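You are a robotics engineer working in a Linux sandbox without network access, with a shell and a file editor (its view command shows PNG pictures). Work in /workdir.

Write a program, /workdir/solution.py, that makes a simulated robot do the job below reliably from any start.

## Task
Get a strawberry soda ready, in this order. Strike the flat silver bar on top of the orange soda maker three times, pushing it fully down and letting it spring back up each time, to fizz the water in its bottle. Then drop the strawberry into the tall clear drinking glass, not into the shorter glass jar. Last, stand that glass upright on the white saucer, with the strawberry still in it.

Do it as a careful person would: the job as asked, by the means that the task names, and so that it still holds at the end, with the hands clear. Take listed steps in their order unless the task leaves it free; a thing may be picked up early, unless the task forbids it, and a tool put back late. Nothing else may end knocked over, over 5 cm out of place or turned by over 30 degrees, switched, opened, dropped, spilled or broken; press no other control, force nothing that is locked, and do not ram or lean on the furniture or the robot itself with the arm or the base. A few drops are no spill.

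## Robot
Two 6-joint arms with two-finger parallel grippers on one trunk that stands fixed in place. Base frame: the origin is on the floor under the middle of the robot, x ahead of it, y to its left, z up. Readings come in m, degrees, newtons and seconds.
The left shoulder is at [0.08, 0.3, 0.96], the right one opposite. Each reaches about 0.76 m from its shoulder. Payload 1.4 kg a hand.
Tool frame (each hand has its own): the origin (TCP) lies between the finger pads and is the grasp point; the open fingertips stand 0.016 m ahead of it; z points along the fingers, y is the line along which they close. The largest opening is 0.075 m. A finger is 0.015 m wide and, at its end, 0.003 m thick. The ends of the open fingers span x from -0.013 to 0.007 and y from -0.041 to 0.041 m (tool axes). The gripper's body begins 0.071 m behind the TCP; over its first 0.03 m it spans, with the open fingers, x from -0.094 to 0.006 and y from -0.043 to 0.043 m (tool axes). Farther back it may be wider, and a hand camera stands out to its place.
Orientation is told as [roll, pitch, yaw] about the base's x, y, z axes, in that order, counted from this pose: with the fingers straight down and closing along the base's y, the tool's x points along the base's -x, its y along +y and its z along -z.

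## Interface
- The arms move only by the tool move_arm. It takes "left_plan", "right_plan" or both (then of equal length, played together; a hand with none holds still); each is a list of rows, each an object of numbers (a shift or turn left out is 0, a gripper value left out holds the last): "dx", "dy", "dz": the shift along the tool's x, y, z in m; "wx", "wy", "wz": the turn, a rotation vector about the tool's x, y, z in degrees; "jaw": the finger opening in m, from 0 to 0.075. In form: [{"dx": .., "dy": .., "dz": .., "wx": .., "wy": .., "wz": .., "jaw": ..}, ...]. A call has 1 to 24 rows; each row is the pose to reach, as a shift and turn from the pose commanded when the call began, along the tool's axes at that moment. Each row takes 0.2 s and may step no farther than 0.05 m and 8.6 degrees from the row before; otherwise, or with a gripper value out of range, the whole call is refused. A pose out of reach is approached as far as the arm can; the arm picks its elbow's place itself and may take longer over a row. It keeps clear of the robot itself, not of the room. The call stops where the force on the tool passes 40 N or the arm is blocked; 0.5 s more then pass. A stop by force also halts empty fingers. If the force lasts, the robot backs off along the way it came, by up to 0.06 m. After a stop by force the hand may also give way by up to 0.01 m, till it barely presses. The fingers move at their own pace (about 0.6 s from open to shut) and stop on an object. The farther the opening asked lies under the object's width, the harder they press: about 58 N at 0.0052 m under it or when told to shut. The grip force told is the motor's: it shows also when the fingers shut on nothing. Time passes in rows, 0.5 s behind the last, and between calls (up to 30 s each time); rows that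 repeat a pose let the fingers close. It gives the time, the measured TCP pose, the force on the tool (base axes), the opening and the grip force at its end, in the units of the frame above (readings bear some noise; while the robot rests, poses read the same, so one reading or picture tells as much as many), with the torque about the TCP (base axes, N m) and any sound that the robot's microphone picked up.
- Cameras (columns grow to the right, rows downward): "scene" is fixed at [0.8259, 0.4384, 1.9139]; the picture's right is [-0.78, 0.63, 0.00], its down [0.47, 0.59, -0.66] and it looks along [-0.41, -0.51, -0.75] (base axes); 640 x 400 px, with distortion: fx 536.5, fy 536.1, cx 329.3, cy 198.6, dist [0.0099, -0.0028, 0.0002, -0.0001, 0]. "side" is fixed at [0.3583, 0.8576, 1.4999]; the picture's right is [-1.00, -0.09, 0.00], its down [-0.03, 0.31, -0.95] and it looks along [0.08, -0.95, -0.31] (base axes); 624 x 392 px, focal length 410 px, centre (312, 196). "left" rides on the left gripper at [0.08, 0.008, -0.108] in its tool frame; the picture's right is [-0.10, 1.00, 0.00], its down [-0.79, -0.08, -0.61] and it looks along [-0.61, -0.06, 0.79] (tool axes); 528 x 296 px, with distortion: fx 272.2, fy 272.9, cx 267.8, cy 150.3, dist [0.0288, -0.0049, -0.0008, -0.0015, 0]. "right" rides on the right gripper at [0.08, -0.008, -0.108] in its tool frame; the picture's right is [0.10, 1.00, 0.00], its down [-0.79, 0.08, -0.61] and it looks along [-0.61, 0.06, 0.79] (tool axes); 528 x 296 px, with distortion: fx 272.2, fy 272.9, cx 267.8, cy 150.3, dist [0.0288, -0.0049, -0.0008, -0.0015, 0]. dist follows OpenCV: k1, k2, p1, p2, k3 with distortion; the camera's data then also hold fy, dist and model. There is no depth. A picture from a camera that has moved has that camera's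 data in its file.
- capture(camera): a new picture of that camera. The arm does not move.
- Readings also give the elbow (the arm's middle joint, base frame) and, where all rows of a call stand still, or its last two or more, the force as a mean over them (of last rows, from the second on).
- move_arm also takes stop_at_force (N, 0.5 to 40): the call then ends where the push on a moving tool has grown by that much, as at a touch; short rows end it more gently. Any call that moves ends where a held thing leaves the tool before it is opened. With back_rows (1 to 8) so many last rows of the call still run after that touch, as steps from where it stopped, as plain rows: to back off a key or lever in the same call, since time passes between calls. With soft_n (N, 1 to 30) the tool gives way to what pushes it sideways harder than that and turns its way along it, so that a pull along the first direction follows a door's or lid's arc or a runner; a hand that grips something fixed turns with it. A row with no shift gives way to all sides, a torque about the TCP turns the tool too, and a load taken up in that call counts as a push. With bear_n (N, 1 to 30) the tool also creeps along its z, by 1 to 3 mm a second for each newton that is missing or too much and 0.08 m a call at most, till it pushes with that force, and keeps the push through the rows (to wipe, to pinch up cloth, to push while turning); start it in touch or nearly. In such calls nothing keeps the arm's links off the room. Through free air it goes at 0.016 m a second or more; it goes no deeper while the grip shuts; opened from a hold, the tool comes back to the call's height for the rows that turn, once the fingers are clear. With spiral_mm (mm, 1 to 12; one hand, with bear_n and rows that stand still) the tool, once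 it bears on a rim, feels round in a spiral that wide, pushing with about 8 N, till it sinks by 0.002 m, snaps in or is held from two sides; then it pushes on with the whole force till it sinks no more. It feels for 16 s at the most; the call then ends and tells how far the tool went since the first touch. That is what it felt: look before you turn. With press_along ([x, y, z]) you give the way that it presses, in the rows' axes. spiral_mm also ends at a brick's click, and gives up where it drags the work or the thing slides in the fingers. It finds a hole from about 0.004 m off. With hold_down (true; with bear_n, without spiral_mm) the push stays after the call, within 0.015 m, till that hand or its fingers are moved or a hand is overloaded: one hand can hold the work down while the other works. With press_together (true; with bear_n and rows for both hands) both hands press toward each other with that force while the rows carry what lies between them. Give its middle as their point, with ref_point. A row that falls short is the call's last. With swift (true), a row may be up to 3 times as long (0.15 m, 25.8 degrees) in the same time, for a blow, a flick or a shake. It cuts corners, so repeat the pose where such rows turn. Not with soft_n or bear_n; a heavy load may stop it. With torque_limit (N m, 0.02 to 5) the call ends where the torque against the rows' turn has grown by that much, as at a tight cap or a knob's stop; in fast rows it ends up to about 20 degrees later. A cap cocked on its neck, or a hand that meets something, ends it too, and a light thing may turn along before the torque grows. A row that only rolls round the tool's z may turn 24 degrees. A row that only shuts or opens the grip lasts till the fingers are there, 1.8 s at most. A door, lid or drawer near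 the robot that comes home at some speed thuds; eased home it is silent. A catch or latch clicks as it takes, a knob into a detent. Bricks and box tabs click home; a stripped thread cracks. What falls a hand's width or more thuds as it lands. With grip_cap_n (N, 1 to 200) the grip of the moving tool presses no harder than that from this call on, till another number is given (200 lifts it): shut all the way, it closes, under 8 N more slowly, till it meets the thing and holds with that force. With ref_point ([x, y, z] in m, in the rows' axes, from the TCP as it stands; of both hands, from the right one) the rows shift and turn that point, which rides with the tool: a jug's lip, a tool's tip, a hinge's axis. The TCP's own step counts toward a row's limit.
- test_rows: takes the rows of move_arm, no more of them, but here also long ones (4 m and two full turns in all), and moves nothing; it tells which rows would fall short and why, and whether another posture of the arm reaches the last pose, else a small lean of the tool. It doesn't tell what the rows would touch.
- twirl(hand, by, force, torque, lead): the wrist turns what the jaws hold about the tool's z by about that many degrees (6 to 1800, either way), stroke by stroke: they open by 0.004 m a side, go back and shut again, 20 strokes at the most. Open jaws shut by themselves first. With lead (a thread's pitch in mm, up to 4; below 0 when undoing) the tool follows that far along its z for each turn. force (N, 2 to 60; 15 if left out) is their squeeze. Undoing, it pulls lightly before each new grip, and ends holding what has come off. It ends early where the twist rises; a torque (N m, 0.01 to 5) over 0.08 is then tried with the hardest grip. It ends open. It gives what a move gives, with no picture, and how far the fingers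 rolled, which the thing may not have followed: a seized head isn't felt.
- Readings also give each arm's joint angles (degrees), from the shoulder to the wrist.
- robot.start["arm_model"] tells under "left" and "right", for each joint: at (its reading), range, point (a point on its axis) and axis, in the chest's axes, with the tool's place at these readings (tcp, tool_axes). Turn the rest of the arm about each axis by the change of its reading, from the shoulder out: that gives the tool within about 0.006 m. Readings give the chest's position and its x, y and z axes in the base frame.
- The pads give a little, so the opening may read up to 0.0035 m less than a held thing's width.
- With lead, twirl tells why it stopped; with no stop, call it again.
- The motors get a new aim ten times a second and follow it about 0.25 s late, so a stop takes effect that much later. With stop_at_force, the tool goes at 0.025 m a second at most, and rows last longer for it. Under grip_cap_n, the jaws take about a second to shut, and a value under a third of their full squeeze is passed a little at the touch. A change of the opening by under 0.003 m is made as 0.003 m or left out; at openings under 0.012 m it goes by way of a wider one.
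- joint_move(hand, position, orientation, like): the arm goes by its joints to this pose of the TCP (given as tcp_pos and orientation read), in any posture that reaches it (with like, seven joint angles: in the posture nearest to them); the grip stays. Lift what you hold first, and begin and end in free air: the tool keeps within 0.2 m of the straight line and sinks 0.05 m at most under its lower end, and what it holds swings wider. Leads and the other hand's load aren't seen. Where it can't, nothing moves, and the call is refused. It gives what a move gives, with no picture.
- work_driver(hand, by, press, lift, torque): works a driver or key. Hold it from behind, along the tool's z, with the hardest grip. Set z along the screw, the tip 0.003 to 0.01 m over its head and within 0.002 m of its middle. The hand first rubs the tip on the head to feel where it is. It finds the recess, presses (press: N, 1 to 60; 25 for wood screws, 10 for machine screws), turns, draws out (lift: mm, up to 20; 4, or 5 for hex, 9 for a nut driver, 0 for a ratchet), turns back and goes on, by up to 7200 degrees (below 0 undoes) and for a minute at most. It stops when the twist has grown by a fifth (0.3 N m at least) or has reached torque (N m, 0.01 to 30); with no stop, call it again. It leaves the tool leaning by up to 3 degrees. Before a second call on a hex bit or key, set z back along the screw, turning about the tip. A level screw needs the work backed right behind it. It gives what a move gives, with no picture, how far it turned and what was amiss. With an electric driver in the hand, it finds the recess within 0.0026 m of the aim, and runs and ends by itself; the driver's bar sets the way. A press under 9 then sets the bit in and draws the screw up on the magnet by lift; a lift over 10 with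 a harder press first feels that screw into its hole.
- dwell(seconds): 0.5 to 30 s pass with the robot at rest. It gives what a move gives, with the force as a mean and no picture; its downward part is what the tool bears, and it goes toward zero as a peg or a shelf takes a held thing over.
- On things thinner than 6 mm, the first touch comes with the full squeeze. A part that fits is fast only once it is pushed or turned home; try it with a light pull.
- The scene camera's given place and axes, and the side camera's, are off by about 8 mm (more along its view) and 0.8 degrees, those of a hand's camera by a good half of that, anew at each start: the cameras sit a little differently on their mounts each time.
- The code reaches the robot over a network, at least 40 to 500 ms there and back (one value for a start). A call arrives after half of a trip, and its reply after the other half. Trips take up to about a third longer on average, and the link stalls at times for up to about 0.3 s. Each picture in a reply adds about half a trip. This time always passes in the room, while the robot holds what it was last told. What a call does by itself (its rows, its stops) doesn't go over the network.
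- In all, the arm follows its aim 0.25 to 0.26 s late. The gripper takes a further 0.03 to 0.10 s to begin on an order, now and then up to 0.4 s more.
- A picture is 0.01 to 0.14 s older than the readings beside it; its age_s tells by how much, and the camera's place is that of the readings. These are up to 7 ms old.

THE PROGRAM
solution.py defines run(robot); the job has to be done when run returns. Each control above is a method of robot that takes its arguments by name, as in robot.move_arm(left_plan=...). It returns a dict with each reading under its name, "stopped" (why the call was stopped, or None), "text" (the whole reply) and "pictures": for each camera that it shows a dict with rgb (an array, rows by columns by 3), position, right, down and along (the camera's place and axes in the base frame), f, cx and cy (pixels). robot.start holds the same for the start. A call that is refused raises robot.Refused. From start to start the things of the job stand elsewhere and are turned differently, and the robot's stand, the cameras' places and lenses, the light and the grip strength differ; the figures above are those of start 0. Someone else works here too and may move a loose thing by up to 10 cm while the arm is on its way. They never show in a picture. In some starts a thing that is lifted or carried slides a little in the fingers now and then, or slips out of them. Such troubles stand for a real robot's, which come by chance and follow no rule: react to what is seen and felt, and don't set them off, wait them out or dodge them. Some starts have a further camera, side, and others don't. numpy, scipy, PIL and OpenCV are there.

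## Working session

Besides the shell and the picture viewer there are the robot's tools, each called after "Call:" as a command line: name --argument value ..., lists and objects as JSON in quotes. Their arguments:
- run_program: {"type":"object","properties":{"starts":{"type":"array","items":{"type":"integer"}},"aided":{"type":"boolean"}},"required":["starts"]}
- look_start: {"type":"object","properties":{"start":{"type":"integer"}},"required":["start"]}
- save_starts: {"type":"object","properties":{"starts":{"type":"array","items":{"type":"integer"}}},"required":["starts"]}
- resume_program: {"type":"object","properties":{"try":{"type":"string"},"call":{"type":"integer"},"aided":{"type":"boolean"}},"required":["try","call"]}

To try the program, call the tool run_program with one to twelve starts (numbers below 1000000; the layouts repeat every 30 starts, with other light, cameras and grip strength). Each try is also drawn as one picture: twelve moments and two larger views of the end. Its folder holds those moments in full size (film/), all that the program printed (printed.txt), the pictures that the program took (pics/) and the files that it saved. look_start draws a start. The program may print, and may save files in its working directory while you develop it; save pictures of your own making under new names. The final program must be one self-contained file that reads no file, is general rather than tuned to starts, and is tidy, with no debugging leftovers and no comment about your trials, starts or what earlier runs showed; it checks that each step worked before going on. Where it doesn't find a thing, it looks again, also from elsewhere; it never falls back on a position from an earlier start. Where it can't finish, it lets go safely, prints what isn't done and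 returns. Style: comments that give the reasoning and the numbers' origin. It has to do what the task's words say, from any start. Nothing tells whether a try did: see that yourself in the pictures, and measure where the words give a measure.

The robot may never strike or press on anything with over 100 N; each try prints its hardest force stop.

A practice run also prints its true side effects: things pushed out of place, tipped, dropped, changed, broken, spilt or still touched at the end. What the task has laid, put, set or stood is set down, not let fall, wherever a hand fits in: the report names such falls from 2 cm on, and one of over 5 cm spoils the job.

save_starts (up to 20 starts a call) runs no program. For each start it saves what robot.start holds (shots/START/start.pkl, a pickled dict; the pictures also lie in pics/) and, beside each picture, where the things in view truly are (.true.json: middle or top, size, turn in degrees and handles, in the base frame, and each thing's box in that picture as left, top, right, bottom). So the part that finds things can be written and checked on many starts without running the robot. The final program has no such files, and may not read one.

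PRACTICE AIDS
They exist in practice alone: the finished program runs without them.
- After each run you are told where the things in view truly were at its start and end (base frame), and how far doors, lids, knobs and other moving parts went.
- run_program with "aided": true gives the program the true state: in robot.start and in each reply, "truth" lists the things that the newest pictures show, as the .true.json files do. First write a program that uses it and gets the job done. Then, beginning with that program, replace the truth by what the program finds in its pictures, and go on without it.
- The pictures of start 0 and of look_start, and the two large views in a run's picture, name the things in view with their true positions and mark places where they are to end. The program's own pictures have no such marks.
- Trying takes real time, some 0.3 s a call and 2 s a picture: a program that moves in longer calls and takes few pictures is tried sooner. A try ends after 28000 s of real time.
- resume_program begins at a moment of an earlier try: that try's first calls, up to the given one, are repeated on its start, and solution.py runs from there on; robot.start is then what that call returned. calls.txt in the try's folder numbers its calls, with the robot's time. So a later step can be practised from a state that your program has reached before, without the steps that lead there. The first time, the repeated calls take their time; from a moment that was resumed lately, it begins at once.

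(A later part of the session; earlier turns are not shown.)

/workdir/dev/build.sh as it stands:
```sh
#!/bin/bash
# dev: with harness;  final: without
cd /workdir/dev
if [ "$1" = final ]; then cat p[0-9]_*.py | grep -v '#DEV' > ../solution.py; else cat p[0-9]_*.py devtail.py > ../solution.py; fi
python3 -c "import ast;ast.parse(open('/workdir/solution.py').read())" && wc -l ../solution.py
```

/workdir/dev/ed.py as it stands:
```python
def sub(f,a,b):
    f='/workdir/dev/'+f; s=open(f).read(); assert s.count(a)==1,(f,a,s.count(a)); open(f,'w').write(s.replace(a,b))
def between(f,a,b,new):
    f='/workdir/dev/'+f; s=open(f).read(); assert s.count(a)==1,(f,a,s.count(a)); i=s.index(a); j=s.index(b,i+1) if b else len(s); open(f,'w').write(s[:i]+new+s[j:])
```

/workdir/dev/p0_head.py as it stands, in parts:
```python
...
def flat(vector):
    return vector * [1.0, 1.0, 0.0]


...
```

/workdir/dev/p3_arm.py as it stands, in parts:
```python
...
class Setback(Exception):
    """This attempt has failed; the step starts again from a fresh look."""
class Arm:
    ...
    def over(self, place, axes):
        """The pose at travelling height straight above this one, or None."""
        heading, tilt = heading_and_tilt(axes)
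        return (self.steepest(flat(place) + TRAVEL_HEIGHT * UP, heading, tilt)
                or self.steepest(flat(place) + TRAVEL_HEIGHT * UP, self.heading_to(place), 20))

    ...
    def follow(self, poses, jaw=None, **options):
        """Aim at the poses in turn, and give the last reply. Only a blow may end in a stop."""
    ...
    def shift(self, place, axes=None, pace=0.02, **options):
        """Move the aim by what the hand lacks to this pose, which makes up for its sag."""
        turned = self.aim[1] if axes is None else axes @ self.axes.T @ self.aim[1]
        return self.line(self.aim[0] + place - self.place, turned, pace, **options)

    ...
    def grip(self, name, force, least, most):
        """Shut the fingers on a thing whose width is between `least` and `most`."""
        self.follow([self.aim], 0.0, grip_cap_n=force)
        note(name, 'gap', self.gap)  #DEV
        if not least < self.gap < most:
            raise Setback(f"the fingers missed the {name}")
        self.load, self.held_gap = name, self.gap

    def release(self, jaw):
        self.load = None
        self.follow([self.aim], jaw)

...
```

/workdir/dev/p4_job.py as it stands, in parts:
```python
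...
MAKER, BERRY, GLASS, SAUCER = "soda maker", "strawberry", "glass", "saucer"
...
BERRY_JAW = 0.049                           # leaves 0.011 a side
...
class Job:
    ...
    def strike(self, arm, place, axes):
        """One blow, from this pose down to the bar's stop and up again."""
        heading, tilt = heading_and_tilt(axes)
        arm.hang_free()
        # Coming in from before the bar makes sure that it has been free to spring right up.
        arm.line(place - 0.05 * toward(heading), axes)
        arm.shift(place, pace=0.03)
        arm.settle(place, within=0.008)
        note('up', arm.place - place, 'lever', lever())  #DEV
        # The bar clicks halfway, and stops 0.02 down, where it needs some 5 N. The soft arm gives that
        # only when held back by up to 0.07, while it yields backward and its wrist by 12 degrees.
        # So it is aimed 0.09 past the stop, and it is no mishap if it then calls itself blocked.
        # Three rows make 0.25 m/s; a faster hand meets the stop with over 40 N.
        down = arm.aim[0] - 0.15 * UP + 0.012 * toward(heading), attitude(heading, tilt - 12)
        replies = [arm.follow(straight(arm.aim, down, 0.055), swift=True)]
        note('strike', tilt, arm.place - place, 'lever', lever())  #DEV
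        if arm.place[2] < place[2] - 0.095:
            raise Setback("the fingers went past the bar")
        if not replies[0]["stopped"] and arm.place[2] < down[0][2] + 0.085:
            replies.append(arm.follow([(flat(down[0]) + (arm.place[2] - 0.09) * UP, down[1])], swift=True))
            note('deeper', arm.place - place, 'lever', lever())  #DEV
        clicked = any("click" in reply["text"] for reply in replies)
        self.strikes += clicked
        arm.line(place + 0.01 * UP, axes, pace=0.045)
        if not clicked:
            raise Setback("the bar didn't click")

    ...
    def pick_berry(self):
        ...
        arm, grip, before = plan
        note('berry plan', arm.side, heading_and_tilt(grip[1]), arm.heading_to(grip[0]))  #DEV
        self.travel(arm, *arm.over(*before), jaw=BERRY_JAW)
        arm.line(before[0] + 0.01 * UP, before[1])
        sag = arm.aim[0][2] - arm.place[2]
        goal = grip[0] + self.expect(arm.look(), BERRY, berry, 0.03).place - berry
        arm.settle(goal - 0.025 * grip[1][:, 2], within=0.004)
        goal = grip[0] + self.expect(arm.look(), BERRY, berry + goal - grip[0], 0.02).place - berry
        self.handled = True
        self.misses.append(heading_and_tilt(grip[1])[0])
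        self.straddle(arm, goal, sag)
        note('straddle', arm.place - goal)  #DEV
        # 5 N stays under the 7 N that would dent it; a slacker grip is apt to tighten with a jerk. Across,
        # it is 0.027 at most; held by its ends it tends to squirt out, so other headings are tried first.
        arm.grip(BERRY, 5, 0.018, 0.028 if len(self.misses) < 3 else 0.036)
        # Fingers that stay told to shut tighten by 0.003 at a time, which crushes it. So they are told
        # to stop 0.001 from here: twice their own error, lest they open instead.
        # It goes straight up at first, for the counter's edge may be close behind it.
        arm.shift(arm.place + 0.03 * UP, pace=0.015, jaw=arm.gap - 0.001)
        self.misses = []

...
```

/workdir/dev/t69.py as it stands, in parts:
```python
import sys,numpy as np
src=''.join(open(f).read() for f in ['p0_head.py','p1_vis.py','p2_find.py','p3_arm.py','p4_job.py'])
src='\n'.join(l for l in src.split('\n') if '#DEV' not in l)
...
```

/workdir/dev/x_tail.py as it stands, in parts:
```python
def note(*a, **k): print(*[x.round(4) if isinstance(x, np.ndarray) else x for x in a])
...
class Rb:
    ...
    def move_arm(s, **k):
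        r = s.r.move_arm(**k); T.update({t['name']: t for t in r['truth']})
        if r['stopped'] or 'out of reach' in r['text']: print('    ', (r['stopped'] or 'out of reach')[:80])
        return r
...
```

Call:
resume_program --try "033_start52" --call 85

```text
start 52: the program ran to its end; ended at 223 s after 80 calls; force stops 0; side effects: berry broken; berry is still touched; picture: runs/069_start52/film.png
truly, at the start (base frame, m): soda maker lever middle [0.716, 0.02, 1.245], turned to -0.0 degrees (shut 0.0, open 8.0); strawberry middle [0.5, -0.026, 0.905], turned -40.0 degrees; water glass middle [0.388, -0.132, 0.945], turned 135.0 degrees; saucer middle [0.518, 0.106, 0.902], turned -1.0 degrees; scrub brush middle [0.46, 0.44, 0.925], turned 90.0 degrees; utensil drawer middle [0.55, 0.25, 0.748], slid to 0.0 (shut 0.0, open 0.359); spoon drawer middle [0.551, -0.335, 0.748], slid to 0.0 (shut 0.0, open 0.359); ice bin middle [0.66, -0.344, 0.965], turned -90.0 degrees; ice maker water jug middle [0.659, -0.456, 0.995], turned -90.0 degrees; filtered water jug middle [0.715, 0.3, 0.964], turned -90.0 degrees; gravity water filter middle [0.73, 0.3, 0.989], turned -90.0 degrees; berry bowl middle [0.48, -0.7, 0.916], turned 90.0 degrees; wrap drawer middle [0.545, 0.25, 0.518], slid to 0.0 (shut 0.0, open 0.359)
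truly, at the end (base frame, m): soda maker lever middle [0.715, 0.015, 1.245], turned to -0.0 degrees (shut 0.0, open 8.0); strawberry middle [0.468, -0.031, 0.979], turned -39.0 degrees; water glass middle [0.388, -0.132, 0.945], turned 135.0 degrees; saucer middle [0.518, 0.106, 0.902], turned -1.0 degrees; soda maker bottle middle [0.679, 0.014, 1.012], turned -88.0 degrees; soda maker seal middle [0.68, 0.014, 1.138], slid to -0.0 (shut 0.0, open 0.008); scrub brush middle [0.46, 0.44, 0.925], turned 90.0 degrees; soda maker middle [0.73, 0.016, 1.055], turned -88.0 degrees; yogurt jar middle [0.53, 0.58, 0.933], turned -90.0 degrees; utensil drawer middle [0.55, 0.25, 0.748], slid to 0.0 (shut 0.0, open 0.359); ice bin middle [0.66, -0.344, 0.965], turned -90.0 degrees; water filter tap middle [0.68, 0.267, 1.068], turned to -0.0 degrees (shut 0.0, open 90.0); yogurt maker button middle [0.638, 0.53, 0.934], slid to -0.0 (shut 0.0, open 0.004); filtered water jug middle [0.715, 0.3, 0.964], turned -90.0 degrees; gravity water filter middle [0.73, 0.3, 0.989], turned -90.0 degrees; yogurt starter cup middle [0.5, 0.74, 0.92], turned 90.0 degrees
truly, parts that move: soda maker lever turns from 0 (shut) to 8 (open) degrees: -0 at the start, -0 to -0 on the way, -0 at the end; utensil drawer slides from 0 (shut) to 359 (open) mm: 0 at the start, 0 to 0 on the way, 0 at the end; spoon drawer slides from 0 (shut) to 359 (open) mm: 0 at the start, 0 to 0 on the way, 0 at the end; wrap drawer slides from 0 (shut) to 359 (open) mm: 0 at the start, 0 to 0 on the way, 0 at the end; soda maker seal slides from 0 (shut) to 8 (open) mm: -0 at the start, -0 to -0 on the way, -0 at the end; water filter tap turns from 0 (shut) to 90 (open) degrees: -0 at the start, -0 to -0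 on the way, -0 at the end; yogurt maker button slides from 0 (shut) to 4 (open) mm: -0 at the start, -0 to -0 on the way, -0 at the end
B 32.0/0.1 29.8/0.1 26.8/0.0 24.5/5.3 > 24.5/5.4
A 32.5/0.0 29.5/0.1 26.5/0.1 24.0/8.3 > 24.0/8.7
B 32.0/0.2 29.8/0.2 26.8/0.2 24.5/5.5 > 24.5/5.8
A 32.5/0.0 29.5/0.0 26.6/0.2 24.1/9.6 > 24.1/9.3
B 32.2/0.0 29.2/0.1 26.3/1.2 24.5/7.0 > 24.5/7.5
A 32.5/0.0 29.5/0.1 26.6/0.2 24.2/9.0 > 24.2/9.3
B 32.2/0.0 29.9/0.1 26.6/0.2 24.0/0.0 21.0/0.0 > 21.0/0.0
A 33.0/0.0 30.0/0.0 27.0/0.0 24.0/0.0 21.0/0.1 > 21.0/0.1
B 33.0/0.0 30.0/0.1 27.0/0.1 23.8/0.0 20.6/0.0 > 20.6/0.1
A 32.8/0.0 29.8/0.1 26.6/0.1 23.8/0.0 20.6/0.3 > 20.6/0.1
B 32.8/0.0 29.8/0.1 26.6/0.0 23.5/0.0 20.4/0.7 > 20.4/0.5
A 32.4/0.1 29.4/0.0 26.4/0.0 23.4/0.2 20.5/0.5 > 20.5/0.1
['20.5/0.8', '20.5/0.1', '20.5/0.3']
```

```bash
cd /workdir/dev; cat > ../solution.py <<'E'
def run(robot):
    s = 'left' if robot.start['left_tcp_pos'][2] < 0.95 else 'right'
    def mv(jaws, **k):
        return robot.move_arm(**{s + '_plan': [{'jaw': jaw} for jaw in jaws]}, **k)
    def f(r): return f"{r[s + '_finger_gap'] * 1000:.1f}/{r[s + '_grasp_force']:.1f}"
    mv([0.043, 0.037], grip_cap_n=200)
    for k in range(24):
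        out = []
        for jaw in (0.027, 0.026, 0.025, 0.024):
            mv([jaw + 0.006]); b = mv([jaw]); out.append(f(b))
            if b[s + '_grasp_force'] > 1.5: break
        print(' '.join(out), '>', f(robot.dwell(seconds=0.5)))
        if b[s + '_grasp_force'] < 0.5: break
    print([f(robot.move_arm(**{s + '_plan': [{'dz': -0.015}, {'dz': -0.03}]})) for _ in range(3)])
E
```

```text
(no output)
```

Call:
resume_program --try "060_start70" --call 90

```text
start 70: the program ran to its end; ended at 166 s after 13 calls; force stops 0; side effects: berry broken; picture: runs/070_start70/film.png
truly, at the start (base frame, m): soda maker lever middle [0.716, 0.22, 1.245], turned to -0.0 degrees (shut 0.0, open 8.0); strawberry middle [0.371, 0.15, 0.905], turned 76.0 degrees; water glass middle [0.522, 0.05, 0.945], turned -39.0 degrees; saucer middle [0.491, 0.352, 0.902], turned -166.0 degrees; berry bowl middle [0.48, -0.5, 0.916], turned 90.0 degrees; utensil drawer middle [0.55, 0.45, 0.748], slid to 0.0 (shut 0.0, open 0.359); spoon drawer middle [0.551, -0.135, 0.748], slid to 0.0 (shut 0.0, open 0.359); ice maker water jug middle [0.659, -0.256, 0.995], turned -90.0 degrees; scrub brush middle [0.46, 0.64, 0.925], turned 90.0 degrees; soda maker bottle middle [0.68, 0.22, 1.012], turned -90.0 degrees; ice bin middle [0.66, -0.144, 0.965], turned -90.0 degrees; ice maker button middle [0.626, -0.26, 1.15], slid to -0.0 (shut 0.0, open 0.004)
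truly, at the end (base frame, m): soda maker lever middle [0.716, 0.22, 1.245], turned to -0.0 degrees (shut 0.0, open 8.0); strawberry middle [0.371, 0.15, 0.905], turned 76.0 degrees; water glass middle [0.522, 0.05, 0.945], turned -39.0 degrees; saucer middle [0.491, 0.352, 0.902], turned -166.0 degrees; berry bowl middle [0.48, -0.5, 0.916], turned 90.0 degrees; soda maker bottle middle [0.68, 0.22, 1.012], turned -90.0 degrees; soda maker seal middle [0.68, 0.22, 1.138], slid to -0.0 (shut 0.0, open 0.008); ice maker button middle [0.626, -0.26, 1.15], slid to -0.0 (shut 0.0, open 0.004); brown egg middle [0.505, -0.731, 0.922], turned 90.0 degrees; utensil drawer middle [0.55, 0.45, 0.748], slid to 0.0 (shut 0.0, open 0.359); soda maker middle [0.73, 0.22, 1.055], turned -90.0 degrees; blender speed dial middle [0.657, -0.58, 0.975], turned to 0.0 degrees (shut 0.0, open 120.0); spoon drawer middle [0.551, -0.135, 0.748], slid to 0.0 (shut 0.0, open 0.359)
truly, parts that move: soda maker lever turns from 0 (shut) to 8 (open) degrees: -0 at the start, -0 to -0 on the way, -0 at the end; utensil drawer slides from 0 (shut) to 359 (open) mm: 0 at the start, 0 to 0 on the way, 0 at the end; spoon drawer slides from 0 (shut) to 359 (open) mm: 0 at the start, 0 to 0 on the way, 0 at the end; ice maker button slides from 0 (shut) to 4 (open) mm: -0 at the start, -0 to -0 on the way, -0 at the end; soda maker seal slides from 0 (shut) to 8 (open) mm: -0 at the start, -0 to -0 on the way, -0 at the end; blender speed dial turns from 0 (shut) to 120 (open) degrees: 0 at the start, 0 to 0 on the way, 0 at the end
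27.3/0.1 26.0/0.0 25.0/0.0 24.0/0.1 > 24.0/0.1
['24.0/0.1', '24.0/0.0', '24.0/0.1']
```

Call:
resume_program --try "033_start52" --call 85

```text
start 52: the program ran to its end; ended at 213 s after 62 calls; force stops 0; side effects: berry broken; picture: runs/071_start52/film.png
truly, at the start (base frame, m): soda maker lever middle [0.716, 0.02, 1.245], turned to -0.0 degrees (shut 0.0, open 8.0); strawberry middle [0.5, -0.026, 0.905], turned -40.0 degrees; water glass middle [0.388, -0.132, 0.945], turned 135.0 degrees; saucer middle [0.518, 0.106, 0.902], turned -1.0 degrees; scrub brush middle [0.46, 0.44, 0.925], turned 90.0 degrees; utensil drawer middle [0.55, 0.25, 0.748], slid to 0.0 (shut 0.0, open 0.359); spoon drawer middle [0.551, -0.335, 0.748], slid to 0.0 (shut 0.0, open 0.359); ice bin middle [0.66, -0.344, 0.965], turned -90.0 degrees; ice maker water jug middle [0.659, -0.456, 0.995], turned -90.0 degrees; filtered water jug middle [0.715, 0.3, 0.964], turned -90.0 degrees; gravity water filter middle [0.73, 0.3, 0.989], turned -90.0 degrees; berry bowl middle [0.48, -0.7, 0.916], turned 90.0 degrees; wrap drawer middle [0.545, 0.25, 0.518], slid to 0.0 (shut 0.0, open 0.359)
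truly, at the end (base frame, m): soda maker lever middle [0.715, 0.015, 1.245], turned to -0.0 degrees (shut 0.0, open 8.0); strawberry middle [0.499, -0.03, 0.905], turned -35.0 degrees; water glass middle [0.388, -0.132, 0.945], turned 135.0 degrees; saucer middle [0.518, 0.106, 0.902], turned -1.0 degrees; soda maker bottle middle [0.679, 0.014, 1.012], turned -88.0 degrees; soda maker seal middle [0.68, 0.014, 1.138], slid to -0.0 (shut 0.0, open 0.008); scrub brush middle [0.46, 0.44, 0.925], turned 90.0 degrees; soda maker middle [0.73, 0.016, 1.055], turned -88.0 degrees; yogurt jar middle [0.53, 0.58, 0.933], turned -90.0 degrees; utensil drawer middle [0.55, 0.25, 0.748], slid to 0.0 (shut 0.0, open 0.359); water filter tap middle [0.68, 0.267, 1.068], turned to -0.0 degrees (shut 0.0, open 90.0); ice bin middle [0.66, -0.344, 0.965], turned -90.0 degrees; yogurt maker button middle [0.638, 0.53, 0.934], slid to -0.0 (shut 0.0, open 0.004); filtered water jug middle [0.715, 0.3, 0.964], turned -90.0 degrees; gravity water filter middle [0.73, 0.3, 0.989], turned -90.0 degrees; yogurt starter cup middle [0.5, 0.74, 0.92], turned 90.0 degrees
truly, parts that move: soda maker lever turns from 0 (shut) to 8 (open) degrees: -0 at the start, -0 to -0 on the way, -0 at the end; utensil drawer slides from 0 (shut) to 359 (open) mm: 0 at the start, 0 to 0 on the way, 0 at the end; spoon drawer slides from 0 (shut) to 359 (open) mm: 0 at the start, 0 to 0 on the way, 0 at the end; wrap drawer slides from 0 (shut) to 359 (open) mm: 0 at the start, 0 to 0 on the way, 0 at the end; soda maker seal slides from 0 (shut) to 8 (open) mm: -0 at the start, -0 to -0 on the way, -0 at the end; water filter tap turns from 0 (shut) to 90 (open) degrees: -0 at the start, -0 to -0 on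 the way, -0 at the end; yogurt maker button slides from 0 (shut) to 4 (open) mm: -0 at the start, -0 to -0 on the way, -0 at the end
27.0/0.1 26.2/1.4 24.2/8.3 > 24.2/7.7
27.2/0.1 26.3/0.6 24.2/6.4 > 24.2/6.6
27.4/0.1 26.4/0.6 24.2/7.8 > 24.2/7.4
27.2/0.1 26.3/0.8 24.2/7.2 > 24.2/7.2
27.2/0.0 26.3/0.5 24.2/7.5 > 24.2/7.3
27.2/0.0 26.3/0.4 24.2/7.2 > 24.2/7.5
27.2/0.0 26.4/0.4 24.2/7.8 > 24.2/7.7
27.4/0.0 26.2/0.0 25.1/0.0 24.1/0.0 > 24.1/0.0
['24.1/0.1', '24.1/0.1', '24.1/0.1']
```

```bash
cd /workdir/dev; cat > ../solution.py <<'E'
def run(robot):
    s = 'left' if robot.start['left_tcp_pos'][2] < 0.95 else 'right'
    def mv(jaws, **k):
        return robot.move_arm(**{s + '_plan': [{'jaw': jaw} for jaw in jaws]}, **k)
    def f(r): return f"{r[s + '_finger_gap'] * 1000:.1f}/{r[s + '_grasp_force']:.1f}"
    out, empty = [], 0
    for k in range(30):
        if k: mv([0.049])
        b = mv([0.0255], grip_cap_n=5); c = robot.dwell(seconds=0.5)
        out.append(f"{f(b)}>{f(c)}")
        empty = empty + 1 if c[s + '_grasp_force'] < 0.5 else 0
        if empty == 5: break
    print(' '.join(out))
E
```

```text
(no output)
```

Call:
resume_program --try "060_start70" --call 90

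```text
start 70: the program ran to its end; ended at 302 s after 89 calls; force stops 0; side effects: berry is still touched; picture: runs/072_start70/film.png
truly, at the start (base frame, m): soda maker lever middle [0.716, 0.22, 1.245], turned to -0.0 degrees (shut 0.0, open 8.0); strawberry middle [0.371, 0.15, 0.905], turned 76.0 degrees; water glass middle [0.522, 0.05, 0.945], turned -39.0 degrees; saucer middle [0.491, 0.352, 0.902], turned -166.0 degrees; berry bowl middle [0.48, -0.5, 0.916], turned 90.0 degrees; utensil drawer middle [0.55, 0.45, 0.748], slid to 0.0 (shut 0.0, open 0.359); spoon drawer middle [0.551, -0.135, 0.748], slid to 0.0 (shut 0.0, open 0.359); ice maker water jug middle [0.659, -0.256, 0.995], turned -90.0 degrees; scrub brush middle [0.46, 0.64, 0.925], turned 90.0 degrees; soda maker bottle middle [0.68, 0.22, 1.012], turned -90.0 degrees; ice bin middle [0.66, -0.144, 0.965], turned -90.0 degrees; ice maker button middle [0.626, -0.26, 1.15], slid to -0.0 (shut 0.0, open 0.004)
truly, at the end (base frame, m): soda maker lever middle [0.716, 0.22, 1.245], turned to -0.0 degrees (shut 0.0, open 8.0); strawberry middle [0.372, 0.151, 0.906], turned 76.0 degrees; water glass middle [0.522, 0.05, 0.945], turned -39.0 degrees; saucer middle [0.491, 0.352, 0.902], turned -166.0 degrees; berry bowl middle [0.48, -0.5, 0.916], turned 90.0 degrees; soda maker bottle middle [0.68, 0.22, 1.012], turned -90.0 degrees; spoon drawer middle [0.551, -0.135, 0.748], slid to 0.0 (shut 0.0, open 0.359); utensil drawer middle [0.55, 0.45, 0.748], slid to 0.0 (shut 0.0, open 0.359); soda maker seal middle [0.68, 0.22, 1.138], slid to -0.0 (shut 0.0, open 0.008); ice maker button middle [0.626, -0.26, 1.15], slid to -0.0 (shut 0.0, open 0.004);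 brown egg middle [0.505, -0.731, 0.922], turned 90.0 degrees; ice bin middle [0.66, -0.144, 0.965], turned -90.0 degrees; soda maker middle [0.73, 0.22, 1.055], turned -90.0 degrees; blender speed dial middle [0.657, -0.58, 0.975], turned to 0.0 degrees (shut 0.0, open 120.0)
truly, parts that move: soda maker lever turns from 0 (shut) to 8 (open) degrees: -0 at the start, -0 to -0 on the way, -0 at the end; utensil drawer slides from 0 (shut) to 359 (open) mm: 0 at the start, 0 to 0 on the way, 0 at the end; spoon drawer slides from 0 (shut) to 359 (open) mm: 0 at the start, 0 to 0 on the way, 0 at the end; ice maker button slides from 0 (shut) to 4 (open) mm: -0 at the start, -0 to -0 on the way, -0 at the end; soda maker seal slides from 0 (shut) to 8 (open) mm: -0 at the start, -0 to -0 on the way, -0 at the end; blender speed dial turns from 0 (shut) to 120 (open) degrees: 0 at the start, 0 to 0 on the way, 0 at the end
25.3/2.9>25.3/3.1 25.0/3.5>25.0/3.8 24.9/4.5>24.9/4.9 24.8/5.1>24.8/5.4 24.8/5.5>24.8/4.9 24.8/5.0>24.8/5.2 24.8/4.7>24.8/5.2 24.8/5.1>24.8/5.0 24.8/5.3>24.8/5.3 24.8/5.5>24.8/4.9 24.8/5.1>24.8/5.6 24.8/5.3>24.8/5.1 24.8/5.1>24.8/4.9 24.8/5.3>24.8/4.8 24.8/5.4>24.8/4.7 24.8/4.8>24.8/4.8 24.8/5.1>24.8/4.7 25.3/3.0>25.3/3.0 25.6/1.7>25.6/1.8 24.8/5.3>24.8/5.3 24.8/5.0>24.8/5.4 24.8/5.4>24.8/5.5 24.8/4.9>24.8/4.7 24.8/5.3>24.8/5.1 24.8/5.0>24.8/5.7 24.8/4.5>24.8/4.8 24.8/5.1>24.8/5.2 24.8/5.1>24.8/5.4 24.8/5.3>24.8/4.7 24.8/5.1>24.8/5.0
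```

Call:
resume_program --try "033_start52" --call 85

```text
start 52: the program ran to its end; ended at 254 s after 89 calls; force stops 0; side effects: berry is still touched; picture: runs/073_start52/film.png
truly, at the start (base frame, m): soda maker lever middle [0.716, 0.02, 1.245], turned to -0.0 degrees (shut 0.0, open 8.0); strawberry middle [0.5, -0.026, 0.905], turned -40.0 degrees; water glass middle [0.388, -0.132, 0.945], turned 135.0 degrees; saucer middle [0.518, 0.106, 0.902], turned -1.0 degrees; scrub brush middle [0.46, 0.44, 0.925], turned 90.0 degrees; utensil drawer middle [0.55, 0.25, 0.748], slid to 0.0 (shut 0.0, open 0.359); spoon drawer middle [0.551, -0.335, 0.748], slid to 0.0 (shut 0.0, open 0.359); ice bin middle [0.66, -0.344, 0.965], turned -90.0 degrees; ice maker water jug middle [0.659, -0.456, 0.995], turned -90.0 degrees; filtered water jug middle [0.715, 0.3, 0.964], turned -90.0 degrees; gravity water filter middle [0.73, 0.3, 0.989], turned -90.0 degrees; berry bowl middle [0.48, -0.7, 0.916], turned 90.0 degrees; wrap drawer middle [0.545, 0.25, 0.518], slid to 0.0 (shut 0.0, open 0.359)
truly, at the end (base frame, m): soda maker lever middle [0.715, 0.015, 1.245], turned to -0.0 degrees (shut 0.0, open 8.0); strawberry middle [0.499, -0.029, 0.906], turned -38.0 degrees; water glass middle [0.388, -0.132, 0.945], turned 135.0 degrees; saucer middle [0.518, 0.106, 0.902], turned -1.0 degrees; soda maker bottle middle [0.679, 0.014, 1.012], turned -88.0 degrees; scrub brush middle [0.46, 0.44, 0.925], turned 90.0 degrees; soda maker seal middle [0.68, 0.014, 1.138], slid to -0.0 (shut 0.0, open 0.008); soda maker middle [0.73, 0.016, 1.055], turned -88.0 degrees; utensil drawer middle [0.55, 0.25, 0.748], slid to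 0.0 (shut 0.0, open 0.359); yogurt jar middle [0.53, 0.58, 0.933], turned -90.0 degrees; ice bin middle [0.66, -0.344, 0.965], turned -90.0 degrees; water filter tap middle [0.68, 0.267, 1.068], turned to -0.0 degrees (shut 0.0, open 90.0); filtered water jug middle [0.715, 0.3, 0.964], turned -90.0 degrees; gravity water filter middle [0.73, 0.3, 0.989], turned -90.0 degrees; yogurt maker button middle [0.638, 0.53, 0.934], slid to -0.0 (shut 0.0, open 0.004); yogurt starter cup middle [0.5, 0.74, 0.92], turned 90.0 degrees
truly, parts that move: soda maker lever turns from 0 (shut) to 8 (open) degrees: -0 at the start, -0 to -0 on the way, -0 at the end; utensil drawer slides from 0 (shut) to 359 (open) mm: 0 at the start, 0 to 0 on the way, 0 at the end; spoon drawer slides from 0 (shut) to 359 (open) mm: 0 at the start, 0 to 0 on the way, 0 at the end; wrap drawer slides from 0 (shut) to 359 (open) mm: 0 at the start, 0 to 0 on the way, 0 at the end; soda maker seal slides from 0 (shut) to 8 (open) mm: -0 at the start, -0 to -0 on the way, -0 at the end; water filter tap turns from 0 (shut) to 90 (open) degrees: -0 at the start, -0 to -0 on the way, -0 at the end; yogurt maker button slides from 0 (shut) to 4 (open) mm: -0 at the start, -0 to -0 on the way, -0 at the end
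25.4/1.8>25.4/2.6 25.6/1.3>25.6/1.5 25.2/2.9>25.2/2.8 24.8/4.1>24.8/4.0 26.8/0.0>26.8/0.0 25.4/2.0>25.4/2.8 25.0/3.4>25.0/2.9 25.4/2.1>25.4/2.8 25.0/3.5>25.0/4.0 24.8/4.8>24.8/5.0 25.3/2.9>25.3/3.5 25.7/1.9>25.7/2.3 25.3/3.8>25.3/3.8 25.1/4.5>25.1/4.6 25.6/1.8>25.6/2.5 24.7/6.0>24.7/5.9 24.7/6.0>24.7/5.3 24.7/5.7>24.7/5.6 25.3/3.2>25.3/3.4 25.1/4.1>25.1/4.2 25.0/5.5>25.0/5.4 25.4/2.8>25.4/2.5 24.7/5.8>24.7/6.4 24.8/5.7>24.8/5.4 24.8/5.3>24.8/5.6 25.4/3.2>25.4/3.4 25.1/4.2>25.2/4.4 25.6/2.3>25.6/2.7 25.2/3.2>25.2/3.3 25.6/1.9>25.6/2.5
```

```bash
cd /workdir/dev; cat > ../solution.py <<'E'
def run(robot):
    s = 'left' if robot.start['left_tcp_pos'][2] < 0.95 else 'right'
    def go(rows, **k): return robot.move_arm(**{s + '_plan': rows}, **k)
    def f(r): return f"{r[s + '_finger_gap'] * 1000:.1f}/{r[s + '_grasp_force']:.1f}"
    res = {0: [], 1: []}
    for k in range(28):
        if k: go([{'jaw': 0.049}])
        b = go([{'jaw': 0.0255}], grip_cap_n=5)
        if b[s + '_grasp_force'] < 1.2: res[k % 2].append('(' + f(b) + ')'); continue
        j = {'jaw': b[s + '_finger_gap'] - 0.001} if k % 2 else {}
        c = go([{'dz': -0.01, **j}, {'dz': -0.02, **j}])
        d = go([{'dz': -0.005}, {'dz': -0.01}, {'dz': -0.005}, {}] * 4)
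        e = go([{'dz': 0.01}, {'dz': 0.02}])
        res[k % 2].append(f"{f(b)}>{f(c)}>{f(d)}>{f(e)}")
    print('no order:', '  '.join(res[0])); print('gap-1:', '  '.join(res[1]))
E
```

```text
(no output)
```

Call:
resume_program --try "033_start52" --call 85

```text
start 52: the program ran to its end; ended at 228 s after 61 calls; force stops 0; side effects: berry broken; picture: runs/074_start52/film.png
truly, at the start (base frame, m): soda maker lever middle [0.716, 0.02, 1.245], turned to -0.0 degrees (shut 0.0, open 8.0); strawberry middle [0.5, -0.026, 0.905], turned -40.0 degrees; water glass middle [0.388, -0.132, 0.945], turned 135.0 degrees; saucer middle [0.518, 0.106, 0.902], turned -1.0 degrees; scrub brush middle [0.46, 0.44, 0.925], turned 90.0 degrees; utensil drawer middle [0.55, 0.25, 0.748], slid to 0.0 (shut 0.0, open 0.359); spoon drawer middle [0.551, -0.335, 0.748], slid to 0.0 (shut 0.0, open 0.359); ice bin middle [0.66, -0.344, 0.965], turned -90.0 degrees; ice maker water jug middle [0.659, -0.456, 0.995], turned -90.0 degrees; filtered water jug middle [0.715, 0.3, 0.964], turned -90.0 degrees; gravity water filter middle [0.73, 0.3, 0.989], turned -90.0 degrees; berry bowl middle [0.48, -0.7, 0.916], turned 90.0 degrees; wrap drawer middle [0.545, 0.25, 0.518], slid to 0.0 (shut 0.0, open 0.359)
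truly, at the end (base frame, m): soda maker lever middle [0.715, 0.015, 1.245], turned to -0.0 degrees (shut 0.0, open 8.0); strawberry middle [0.495, -0.028, 0.905], turned -38.0 degrees; water glass middle [0.388, -0.132, 0.945], turned 135.0 degrees; saucer middle [0.518, 0.106, 0.902], turned -1.0 degrees; soda maker bottle middle [0.679, 0.014, 1.012], turned -88.0 degrees; scrub brush middle [0.46, 0.44, 0.925], turned 90.0 degrees; soda maker seal middle [0.68, 0.014, 1.138], slid to -0.0 (shut 0.0, open 0.008); soda maker middle [0.73, 0.016, 1.055], turned -88.0 degrees; utensil drawer middle [0.55, 0.25, 0.748], slid to 0.0 (shut 0.0, open 0.359); yogurt jar middle [0.53, 0.58, 0.933], turned -90.0 degrees; ice bin middle [0.66, -0.344, 0.965], turned -90.0 degrees; water filter tap middle [0.68, 0.267, 1.068], turned to -0.0 degrees (shut 0.0, open 90.0); filtered water jug middle [0.715, 0.3, 0.964], turned -90.0 degrees; gravity water filter middle [0.73, 0.3, 0.989], turned -90.0 degrees; yogurt maker button middle [0.638, 0.53, 0.934], slid to -0.0 (shut 0.0, open 0.004); yogurt starter cup middle [0.5, 0.74, 0.92], turned 90.0 degrees
truly, parts that move: soda maker lever turns from 0 (shut) to 8 (open) degrees: -0 at the start, -0 to -0 on the way, -0 at the end; utensil drawer slides from 0 (shut) to 359 (open) mm: 0 at the start, 0 to 0 on the way, 0 at the end; spoon drawer slides from 0 (shut) to 359 (open) mm: 0 at the start, 0 to 0 on the way, 0 at the end; wrap drawer slides from 0 (shut) to 359 (open) mm: 0 at the start, 0 to 0 on the way, 0 at the end; soda maker seal slides from 0 (shut) to 8 (open) mm: -0 at the start, -0 to -0 on the way, -0 at the end; water filter tap turns from 0 (shut) to 90 (open) degrees: -0 at the start, -0 to -0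 on the way, -0 at the end; yogurt maker button slides from 0 (shut) to 4 (open) mm: -0 at the start, -0 to -0 on the way, -0 at the end
no order: 25.4/1.8>25.4/2.6>25.4/2.2>25.4/2.2  (24.2/0.1)  (24.2/0.1)  (24.2/0.1)  (25.3/0.0)  (25.4/0.1)  (24.5/0.0)  (26.5/0.0)  (26.5/0.0)  (26.5/0.0)  (24.5/0.1)  (24.5/0.0)  (24.5/0.1)  (26.5/0.1)
gap-1: 25.8/2.2>25.3/0.2>25.3/0.1>25.3/0.1  (24.2/0.1)  (24.2/0.1)  (24.2/0.1)  (25.3/0.1)  (26.5/0.1)  (26.5/0.2)  (26.5/0.1)  (24.5/0.1)  (24.5/0.0)  (24.5/0.0)  (24.5/0.0)  (24.5/0.1)  (26.5/0.0)
```

Call:
resume_program --try "060_start70" --call 90

```text
start 70: the program ran to its end; ended at 261 s after 61 calls; force stops 0; side effects: berry broken; picture: runs/075_start70/film.png
truly, at the start (base frame, m): soda maker lever middle [0.716, 0.22, 1.245], turned to -0.0 degrees (shut 0.0, open 8.0); strawberry middle [0.371, 0.15, 0.905], turned 76.0 degrees; water glass middle [0.522, 0.05, 0.945], turned -39.0 degrees; saucer middle [0.491, 0.352, 0.902], turned -166.0 degrees; berry bowl middle [0.48, -0.5, 0.916], turned 90.0 degrees; utensil drawer middle [0.55, 0.45, 0.748], slid to 0.0 (shut 0.0, open 0.359); spoon drawer middle [0.551, -0.135, 0.748], slid to 0.0 (shut 0.0, open 0.359); ice maker water jug middle [0.659, -0.256, 0.995], turned -90.0 degrees; scrub brush middle [0.46, 0.64, 0.925], turned 90.0 degrees; soda maker bottle middle [0.68, 0.22, 1.012], turned -90.0 degrees; ice bin middle [0.66, -0.144, 0.965], turned -90.0 degrees; ice maker button middle [0.626, -0.26, 1.15], slid to -0.0 (shut 0.0, open 0.004)
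truly, at the end (base frame, m): soda maker lever middle [0.716, 0.22, 1.245], turned to -0.0 degrees (shut 0.0, open 8.0); strawberry middle [0.364, 0.157, 0.905], turned 76.0 degrees; water glass middle [0.522, 0.05, 0.945], turned -39.0 degrees; saucer middle [0.491, 0.352, 0.902], turned -166.0 degrees; berry bowl middle [0.48, -0.5, 0.916], turned 90.0 degrees; soda maker bottle middle [0.68, 0.22, 1.012], turned -90.0 degrees; spoon drawer middle [0.551, -0.135, 0.748], slid to 0.0 (shut 0.0, open 0.359); utensil drawer middle [0.55, 0.45, 0.748], slid to 0.0 (shut 0.0, open 0.359); soda maker seal middle [0.68, 0.22, 1.138], slid to -0.0 (shut 0.0, open 0.008); ice maker button middle [0.626, -0.26, 1.15], slid to -0.0 (shut 0.0, open 0.004); brown egg middle [0.505, -0.731, 0.922], turned 90.0 degrees; ice bin middle [0.66, -0.144, 0.965], turned -90.0 degrees; soda maker middle [0.73, 0.22, 1.055], turned -90.0 degrees; blender speed dial middle [0.657, -0.58, 0.975], turned to 0.0 degrees (shut 0.0, open 120.0)
truly, parts that move: soda maker lever turns from 0 (shut) to 8 (open) degrees: -0 at the start, -0 to -0 on the way, -0 at the end; utensil drawer slides from 0 (shut) to 359 (open) mm: 0 at the start, 0 to 0 on the way, 0 at the end; spoon drawer slides from 0 (shut) to 359 (open) mm: 0 at the start, 0 to 0 on the way, 0 at the end; ice maker button slides from 0 (shut) to 4 (open) mm: -0 at the start, -0 to -0 on the way, -0 at the end; soda maker seal slides from 0 (shut) to 8 (open) mm: -0 at the start, -0 to -0 on the way, -0 at the end; blender speed dial turns from 0 (shut) to 120 (open) degrees: 0 at the start, 0 to 0 on the way, 0 at the end
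no order: 25.3/2.9>25.3/2.9>25.3/3.1>25.3/2.5  (26.6/0.0)  (24.1/0.1)  (26.6/0.1)  (26.6/0.0)  (26.6/0.0)  (24.3/0.0)  (24.6/0.0)  (23.8/0.1)  (24.8/0.1)  (24.6/0.0)  (25.0/0.0)  (24.9/0.1)  (26.7/0.1)
gap-1: 24.9/2.6>23.8/0.0>23.8/0.1>23.8/0.0  (24.1/0.0)  (24.8/0.1)  (24.6/0.0)  (26.6/0.0)  (24.6/0.0)  (24.1/0.1)  (26.6/0.0)  (26.8/0.1)  (26.6/0.0)  (26.4/0.1)  (24.0/0.0)  (24.8/0.0)  (24.4/0.0)
```

```bash
cd /workdir/dev; cat > ../solution.py <<'E'
def run(robot):
    s = 'left' if robot.start['left_tcp_pos'][2] < 0.95 else 'right'
    def go(rows, **k): return robot.move_arm(**{s + '_plan': rows}, **k)
    def f(r): return f"{r[s + '_finger_gap'] * 1000:.1f}/{r[s + '_grasp_force']:.1f}"
    res, empty = [], 0
    for k in range(20):
        if k: go([{'jaw': 0.049}])
        b = go([{'jaw': 0.0255}], grip_cap_n=5)
        if b[s + '_grasp_force'] < 1.2:
            res.append('(' + f(b) + ')'); empty += 1
            if empty == 5: break
            continue
        empty = 0
        c = go([{'dz': -0.01}, {'dz': -0.02}])
        d = go([{'dz': -0.005}, {'dz': -0.01}, {'dz': -0.005}, {}] * 4)
        e = go([{'dz': 0.01}, {'dz': 0.02}])
        res.append(f"{f(b)}>{f(c)}>{f(d)}>{f(e)}")
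    print('  '.join(res))
E
```

```text
(no output)
```

Call:
resume_program --try "033_start52" --call 85

```text
start 52: the program ran to its end; ended at 197 s after 39 calls; force stops 0; side effects: none; picture: runs/076_start52/film.png
truly, at the start (base frame, m): soda maker lever middle [0.716, 0.02, 1.245], turned to -0.0 degrees (shut 0.0, open 8.0); strawberry middle [0.5, -0.026, 0.905], turned -40.0 degrees; water glass middle [0.388, -0.132, 0.945], turned 135.0 degrees; saucer middle [0.518, 0.106, 0.902], turned -1.0 degrees; scrub brush middle [0.46, 0.44, 0.925], turned 90.0 degrees; utensil drawer middle [0.55, 0.25, 0.748], slid to 0.0 (shut 0.0, open 0.359); spoon drawer middle [0.551, -0.335, 0.748], slid to 0.0 (shut 0.0, open 0.359); ice bin middle [0.66, -0.344, 0.965], turned -90.0 degrees; ice maker water jug middle [0.659, -0.456, 0.995], turned -90.0 degrees; filtered water jug middle [0.715, 0.3, 0.964], turned -90.0 degrees; gravity water filter middle [0.73, 0.3, 0.989], turned -90.0 degrees; berry bowl middle [0.48, -0.7, 0.916], turned 90.0 degrees; wrap drawer middle [0.545, 0.25, 0.518], slid to 0.0 (shut 0.0, open 0.359)
truly, at the end (base frame, m): soda maker lever middle [0.715, 0.015, 1.245], turned to -0.0 degrees (shut 0.0, open 8.0); strawberry middle [0.499, -0.026, 0.905], turned -40.0 degrees; water glass middle [0.388, -0.132, 0.945], turned 135.0 degrees; saucer middle [0.518, 0.106, 0.902], turned -1.0 degrees; soda maker bottle middle [0.679, 0.014, 1.012], turned -88.0 degrees; scrub brush middle [0.46, 0.44, 0.925], turned 90.0 degrees; soda maker seal middle [0.68, 0.014, 1.138], slid to -0.0 (shut 0.0, open 0.008); soda maker middle [0.73, 0.016, 1.055], turned -88.0 degrees; utensil drawer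 middle [0.55, 0.25, 0.748], slid to 0.0 (shut 0.0, open 0.359); yogurt jar middle [0.53, 0.58, 0.933], turned -90.0 degrees; ice bin middle [0.66, -0.344, 0.965], turned -90.0 degrees; water filter tap middle [0.68, 0.267, 1.068], turned to -0.0 degrees (shut 0.0, open 90.0); filtered water jug middle [0.715, 0.3, 0.964], turned -90.0 degrees; gravity water filter middle [0.73, 0.3, 0.989], turned -90.0 degrees; yogurt maker button middle [0.638, 0.53, 0.934], slid to -0.0 (shut 0.0, open 0.004); yogurt starter cup middle [0.5, 0.74, 0.92], turned 90.0 degrees
truly, parts that move: soda maker lever turns from 0 (shut) to 8 (open) degrees: -0 at the start, -0 to -0 on the way, -0 at the end; utensil drawer slides from 0 (shut) to 359 (open) mm: 0 at the start, 0 to 0 on the way, 0 at the end; spoon drawer slides from 0 (shut) to 359 (open) mm: 0 at the start, 0 to 0 on the way, 0 at the end; wrap drawer slides from 0 (shut) to 359 (open) mm: 0 at the start, 0 to 0 on the way, 0 at the end; soda maker seal slides from 0 (shut) to 8 (open) mm: -0 at the start, -0 to -0 on the way, -0 at the end; water filter tap turns from 0 (shut) to 90 (open) degrees: -0 at the start, -0 to -0 on the way, -0 at the end; yogurt maker button slides from 0 (shut) to 4 (open) mm: -0 at the start, -0 to -0 on the way, -0 at the end
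25.4/1.8>25.4/2.6>25.4/2.2>25.4/2.2  25.8/2.2>25.8/3.1>25.7/2.1>25.7/1.6  25.1/2.2>25.1/2.3>25.1/1.8>25.1/2.3  24.5/2.6>24.5/2.0>24.5/1.9>24.5/2.1  25.1/3.8>25.1/3.5>25.1/4.0>25.1/3.7  24.5/2.2>24.5/2.4>24.5/2.4>24.5/2.3  (24.6/0.8)  (24.7/0.4)  (26.6/0.1)  (26.6/0.1)  (26.6/0.0)
```

Call:
resume_program --try "060_start70" --call 90

```text
start 70: the program ran to its end; ended at 333 s after 90 calls; force stops 0; side effects: berry is still touched; picture: runs/077_start70/film.png
truly, at the start (base frame, m): soda maker lever middle [0.716, 0.22, 1.245], turned to -0.0 degrees (shut 0.0, open 8.0); strawberry middle [0.371, 0.15, 0.905], turned 76.0 degrees; water glass middle [0.522, 0.05, 0.945], turned -39.0 degrees; saucer middle [0.491, 0.352, 0.902], turned -166.0 degrees; berry bowl middle [0.48, -0.5, 0.916], turned 90.0 degrees; utensil drawer middle [0.55, 0.45, 0.748], slid to 0.0 (shut 0.0, open 0.359); spoon drawer middle [0.551, -0.135, 0.748], slid to 0.0 (shut 0.0, open 0.359); ice maker water jug middle [0.659, -0.256, 0.995], turned -90.0 degrees; scrub brush middle [0.46, 0.64, 0.925], turned 90.0 degrees; soda maker bottle middle [0.68, 0.22, 1.012], turned -90.0 degrees; ice bin middle [0.66, -0.144, 0.965], turned -90.0 degrees; ice maker button middle [0.626, -0.26, 1.15], slid to -0.0 (shut 0.0, open 0.004)
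truly, at the end (base frame, m): soda maker lever middle [0.716, 0.22, 1.245], turned to -0.0 degrees (shut 0.0, open 8.0); strawberry middle [0.368, 0.153, 0.907], turned 76.0 degrees; water glass middle [0.522, 0.05, 0.945], turned -39.0 degrees; saucer middle [0.491, 0.352, 0.902], turned -166.0 degrees; berry bowl middle [0.48, -0.5, 0.916], turned 90.0 degrees; soda maker bottle middle [0.68, 0.22, 1.012], turned -90.0 degrees; spoon drawer middle [0.551, -0.135, 0.748], slid to 0.0 (shut 0.0, open 0.359); utensil drawer middle [0.55, 0.45, 0.748], slid to 0.0 (shut 0.0, open 0.359); soda maker seal middle [0.68, 0.22, 1.138], slid to -0.0 (shut 0.0, open 0.008); ice maker button middle [0.626, -0.26, 1.15], slid to -0.0 (shut 0.0, open 0.004); brown egg middle [0.505, -0.731, 0.922], turned 90.0 degrees; ice bin middle [0.66, -0.144, 0.965], turned -90.0 degrees; soda maker middle [0.73, 0.22, 1.055], turned -90.0 degrees; blender speed dial middle [0.657, -0.58, 0.975], turned to 0.0 degrees (shut 0.0, open 120.0)
truly, parts that move: soda maker lever turns from 0 (shut) to 8 (open) degrees: -0 at the start, -0 to -0 on the way, -0 at the end; utensil drawer slides from 0 (shut) to 359 (open) mm: 0 at the start, 0 to 0 on the way, 0 at the end; spoon drawer slides from 0 (shut) to 359 (open) mm: 0 at the start, 0 to 0 on the way, 0 at the end; ice maker button slides from 0 (shut) to 4 (open) mm: -0 at the start, -0 to -0 on the way, -0 at the end; soda maker seal slides from 0 (shut) to 8 (open) mm: -0 at the start, -0 to -0 on the way, -0 at the end; blender speed dial turns from 0 (shut) to 120 (open) degrees: 0 at the start, 0 to 0 on the way, 0 at the end
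25.3/2.9>25.3/2.9>25.3/3.1>25.3/2.5  24.9/2.6>24.9/3.0>24.9/2.9>24.9/2.7  24.8/3.9>24.8/4.6>24.8/4.4>24.8/5.2  24.8/5.8>24.8/6.1>24.8/5.3>24.8/4.9  24.8/5.7>24.8/5.0>24.8/4.8>24.8/5.2  24.8/5.3>24.8/5.3>24.8/5.6>24.8/5.6  (26.8/0.0)  25.5/2.1>25.5/2.3>25.5/2.3>25.5/2.7  (26.6/0.1)  (26.6/0.1)  24.4/5.1>24.4/5.5>24.4/5.2>24.4/5.0  25.0/4.0>25.0/3.7>25.0/3.0>25.0/3.7  24.9/4.0>24.9/4.1>24.9/4.2>24.9/4.3  25.3/2.7>25.3/2.8>25.3/2.8>25.3/3.0  25.0/4.3>25.0/3.9>25.0/3.5>25.0/3.4  24.9/4.1>24.9/4.5>24.9/4.4>24.9/3.9  24.8/5.4>24.8/5.1>24.8/5.3>24.8/5.0  24.8/5.3>24.8/5.0>24.8/5.2>24.8/5.2  24.8/5.4>24.8/4.6>24.8/5.1>24.8/5.1  24.8/4.7>24.8/5.1>24.8/4.9>24.8/5.1
```

```bash
cd /workdir/dev; cp p3_arm.py old/p3_arm_c11.py; cp p4_job.py old/p4_job_c11.py; python3 - <<'E'
from ed import sub
sub('p3_arm.py','''    def release(self, jaw):''','''    def pinch(self, name, force, jaws):
        """Take a soft thing lightly: close to one opening after another, till the fingers bear on it.

        Fingers that touch a thing and are to go further do so by 0.003 at once, whatever the cap on
        their force. So each closing starts from afar, and they get no new order while they hold.
        """
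        afar = self.gap
        for jaw in jaws:
            self.follow([self.aim], jaw, grip_cap_n=force)
            note(name, 'gap', jaw, self.gap, self.squeeze)  #DEV
            if self.squeeze > 2:
                self.load, self.held_gap = name, self.gap
                return
            self.release(afar)
        raise Setback(f"the fingers missed the {name}")

    def release(self, jaw):''')
sub('p4_job.py','''        self.handled = True
        self.misses.append''','''        # To the pads it is 0.026 across as it stands, and up to 0.03 once it has been pushed over.
        jaws = np.arange(0.0295 if self.handled else 0.0255, 0.019, -0.0007)
        self.handled = True
        self.misses.append''')
sub('p4_job.py','''        # 5 N stays under the 7 N that would dent it; a slacker grip is apt to tighten with a jerk. Across,
        # it is 0.027 at most; held by its ends it tends to squirt out, so other headings are tried first.
        arm.grip(BERRY, 5, 0.018, 0.028 if len(self.misses) < 3 else 0.036)
        # Fingers that stay told to shut tighten by 0.003 at a time, which crushes it. So they are told
        # to stop 0.001 from here: twice their own error, lest they open instead.
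        # It goes straight up at first, for the counter's edge may be close behind it.
        arm.shift(arm.place + 0.03 * UP, pace=0.015, jaw=arm.gap - 0.001)
''','''        arm.pinch(BERRY, 5, jaws)  # under the 7 N that would dent it
        # Held by its ends it tends to squirt out, so other headings are tried first.
        if arm.gap > 0.028 and len(self.misses) < 3:
            arm.release(BERRY_JAW)
            raise Setback("the strawberry lies lengthwise between the fingers")
        # It goes straight up at first, for the counter's edge may be close behind it.
        arm.shift(arm.place + 0.03 * UP, pace=0.015)
''')
sub('p4_job.py','''        # So it is aimed 0.09 past the stop, and it is no mishap if it then calls itself blocked.
        # Three rows make 0.25 m/s; a faster hand meets the stop with over 40 N.
        down = arm.aim[0] - 0.15 * UP + 0.012''','''        # So it is aimed 0.08 past the stop, and it is no mishap if it then calls itself blocked.
        # Three rows make 0.22 m/s; with two, the hand meets the stop with over 40 N.
        down = arm.aim[0] - 0.13 * UP + 0.012''')
sub('p4_job.py','''arm.place[2] < down[0][2] + 0.085:
            replies.append(arm.follow([(flat(down[0]) + (arm.place[2] - 0.09) * UP, down[1])], swift=True))''','''arm.place[2] < down[0][2] + 0.078:
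            replies.append(arm.follow([(flat(down[0]) + (arm.place[2] - 0.088) * UP, down[1])], swift=True))''')
E
./build.sh; cat summ.py | head -30
```

```text
1391 ../solution.py
import sys,glob,re,os
from log import *
for d in sorted(glob.glob(f'/workdir/runs/{sys.argv[1]}_*'),key=lambda d:int(d.split('start')[-1])):
    if not os.path.exists(d+'/log.pkl'): continue
    L=getlog(d); n=-1; out=[]; lev=[]; T={}; hist={}
    for e in L:
        if e[0]=='call':
            n+=1; r=e[3]
            for t in r.get('truth',[]):
                if t['name'] in('water glass','saucer','strawberry'):
                    c=np.array(t['centre']); h=hist.setdefault(t['name'],[(n,c)])
                    if np.linalg.norm(c-h[-1][1])>0.0025: h.append((n,c))
            if r.get('stopped'): out.append(f'#{n} STOP '+re.sub(r'.*hand\): |;.*|\(the read.*','',r['stopped'])[:60])
        elif e[0]=='note':
            s=e[1]
            if s.startswith(('strike','deeper')): lev.append(s.split()[-1][:3])
            if s.startswith(('RESCUE','SETBACK','glass gap','on saucer','strawberry gap')): out.append(f'#{n} '+s[:50])
    g=hist['water glass']; s=hist['saucer']
    pre=[(k,((c-g[0][1])*1000).round().astype(int).tolist()) for k,c in g[1:] if np.linalg.norm(c-g[0][1])<0.03 and abs(c[2]-g[0][1][2])<0.004][:3]
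    print(d.split('/')[-1],n,'calls; lever',' '.join(lev),'| final',((g[-1][1]-s[-1][1])*1000).round().astype(int).tolist(),'nudged',pre,'\n   ','; '.join(out)[:700], open(d+'/printed.txt').read().strip().replace('\n',' ')[-200:])
```

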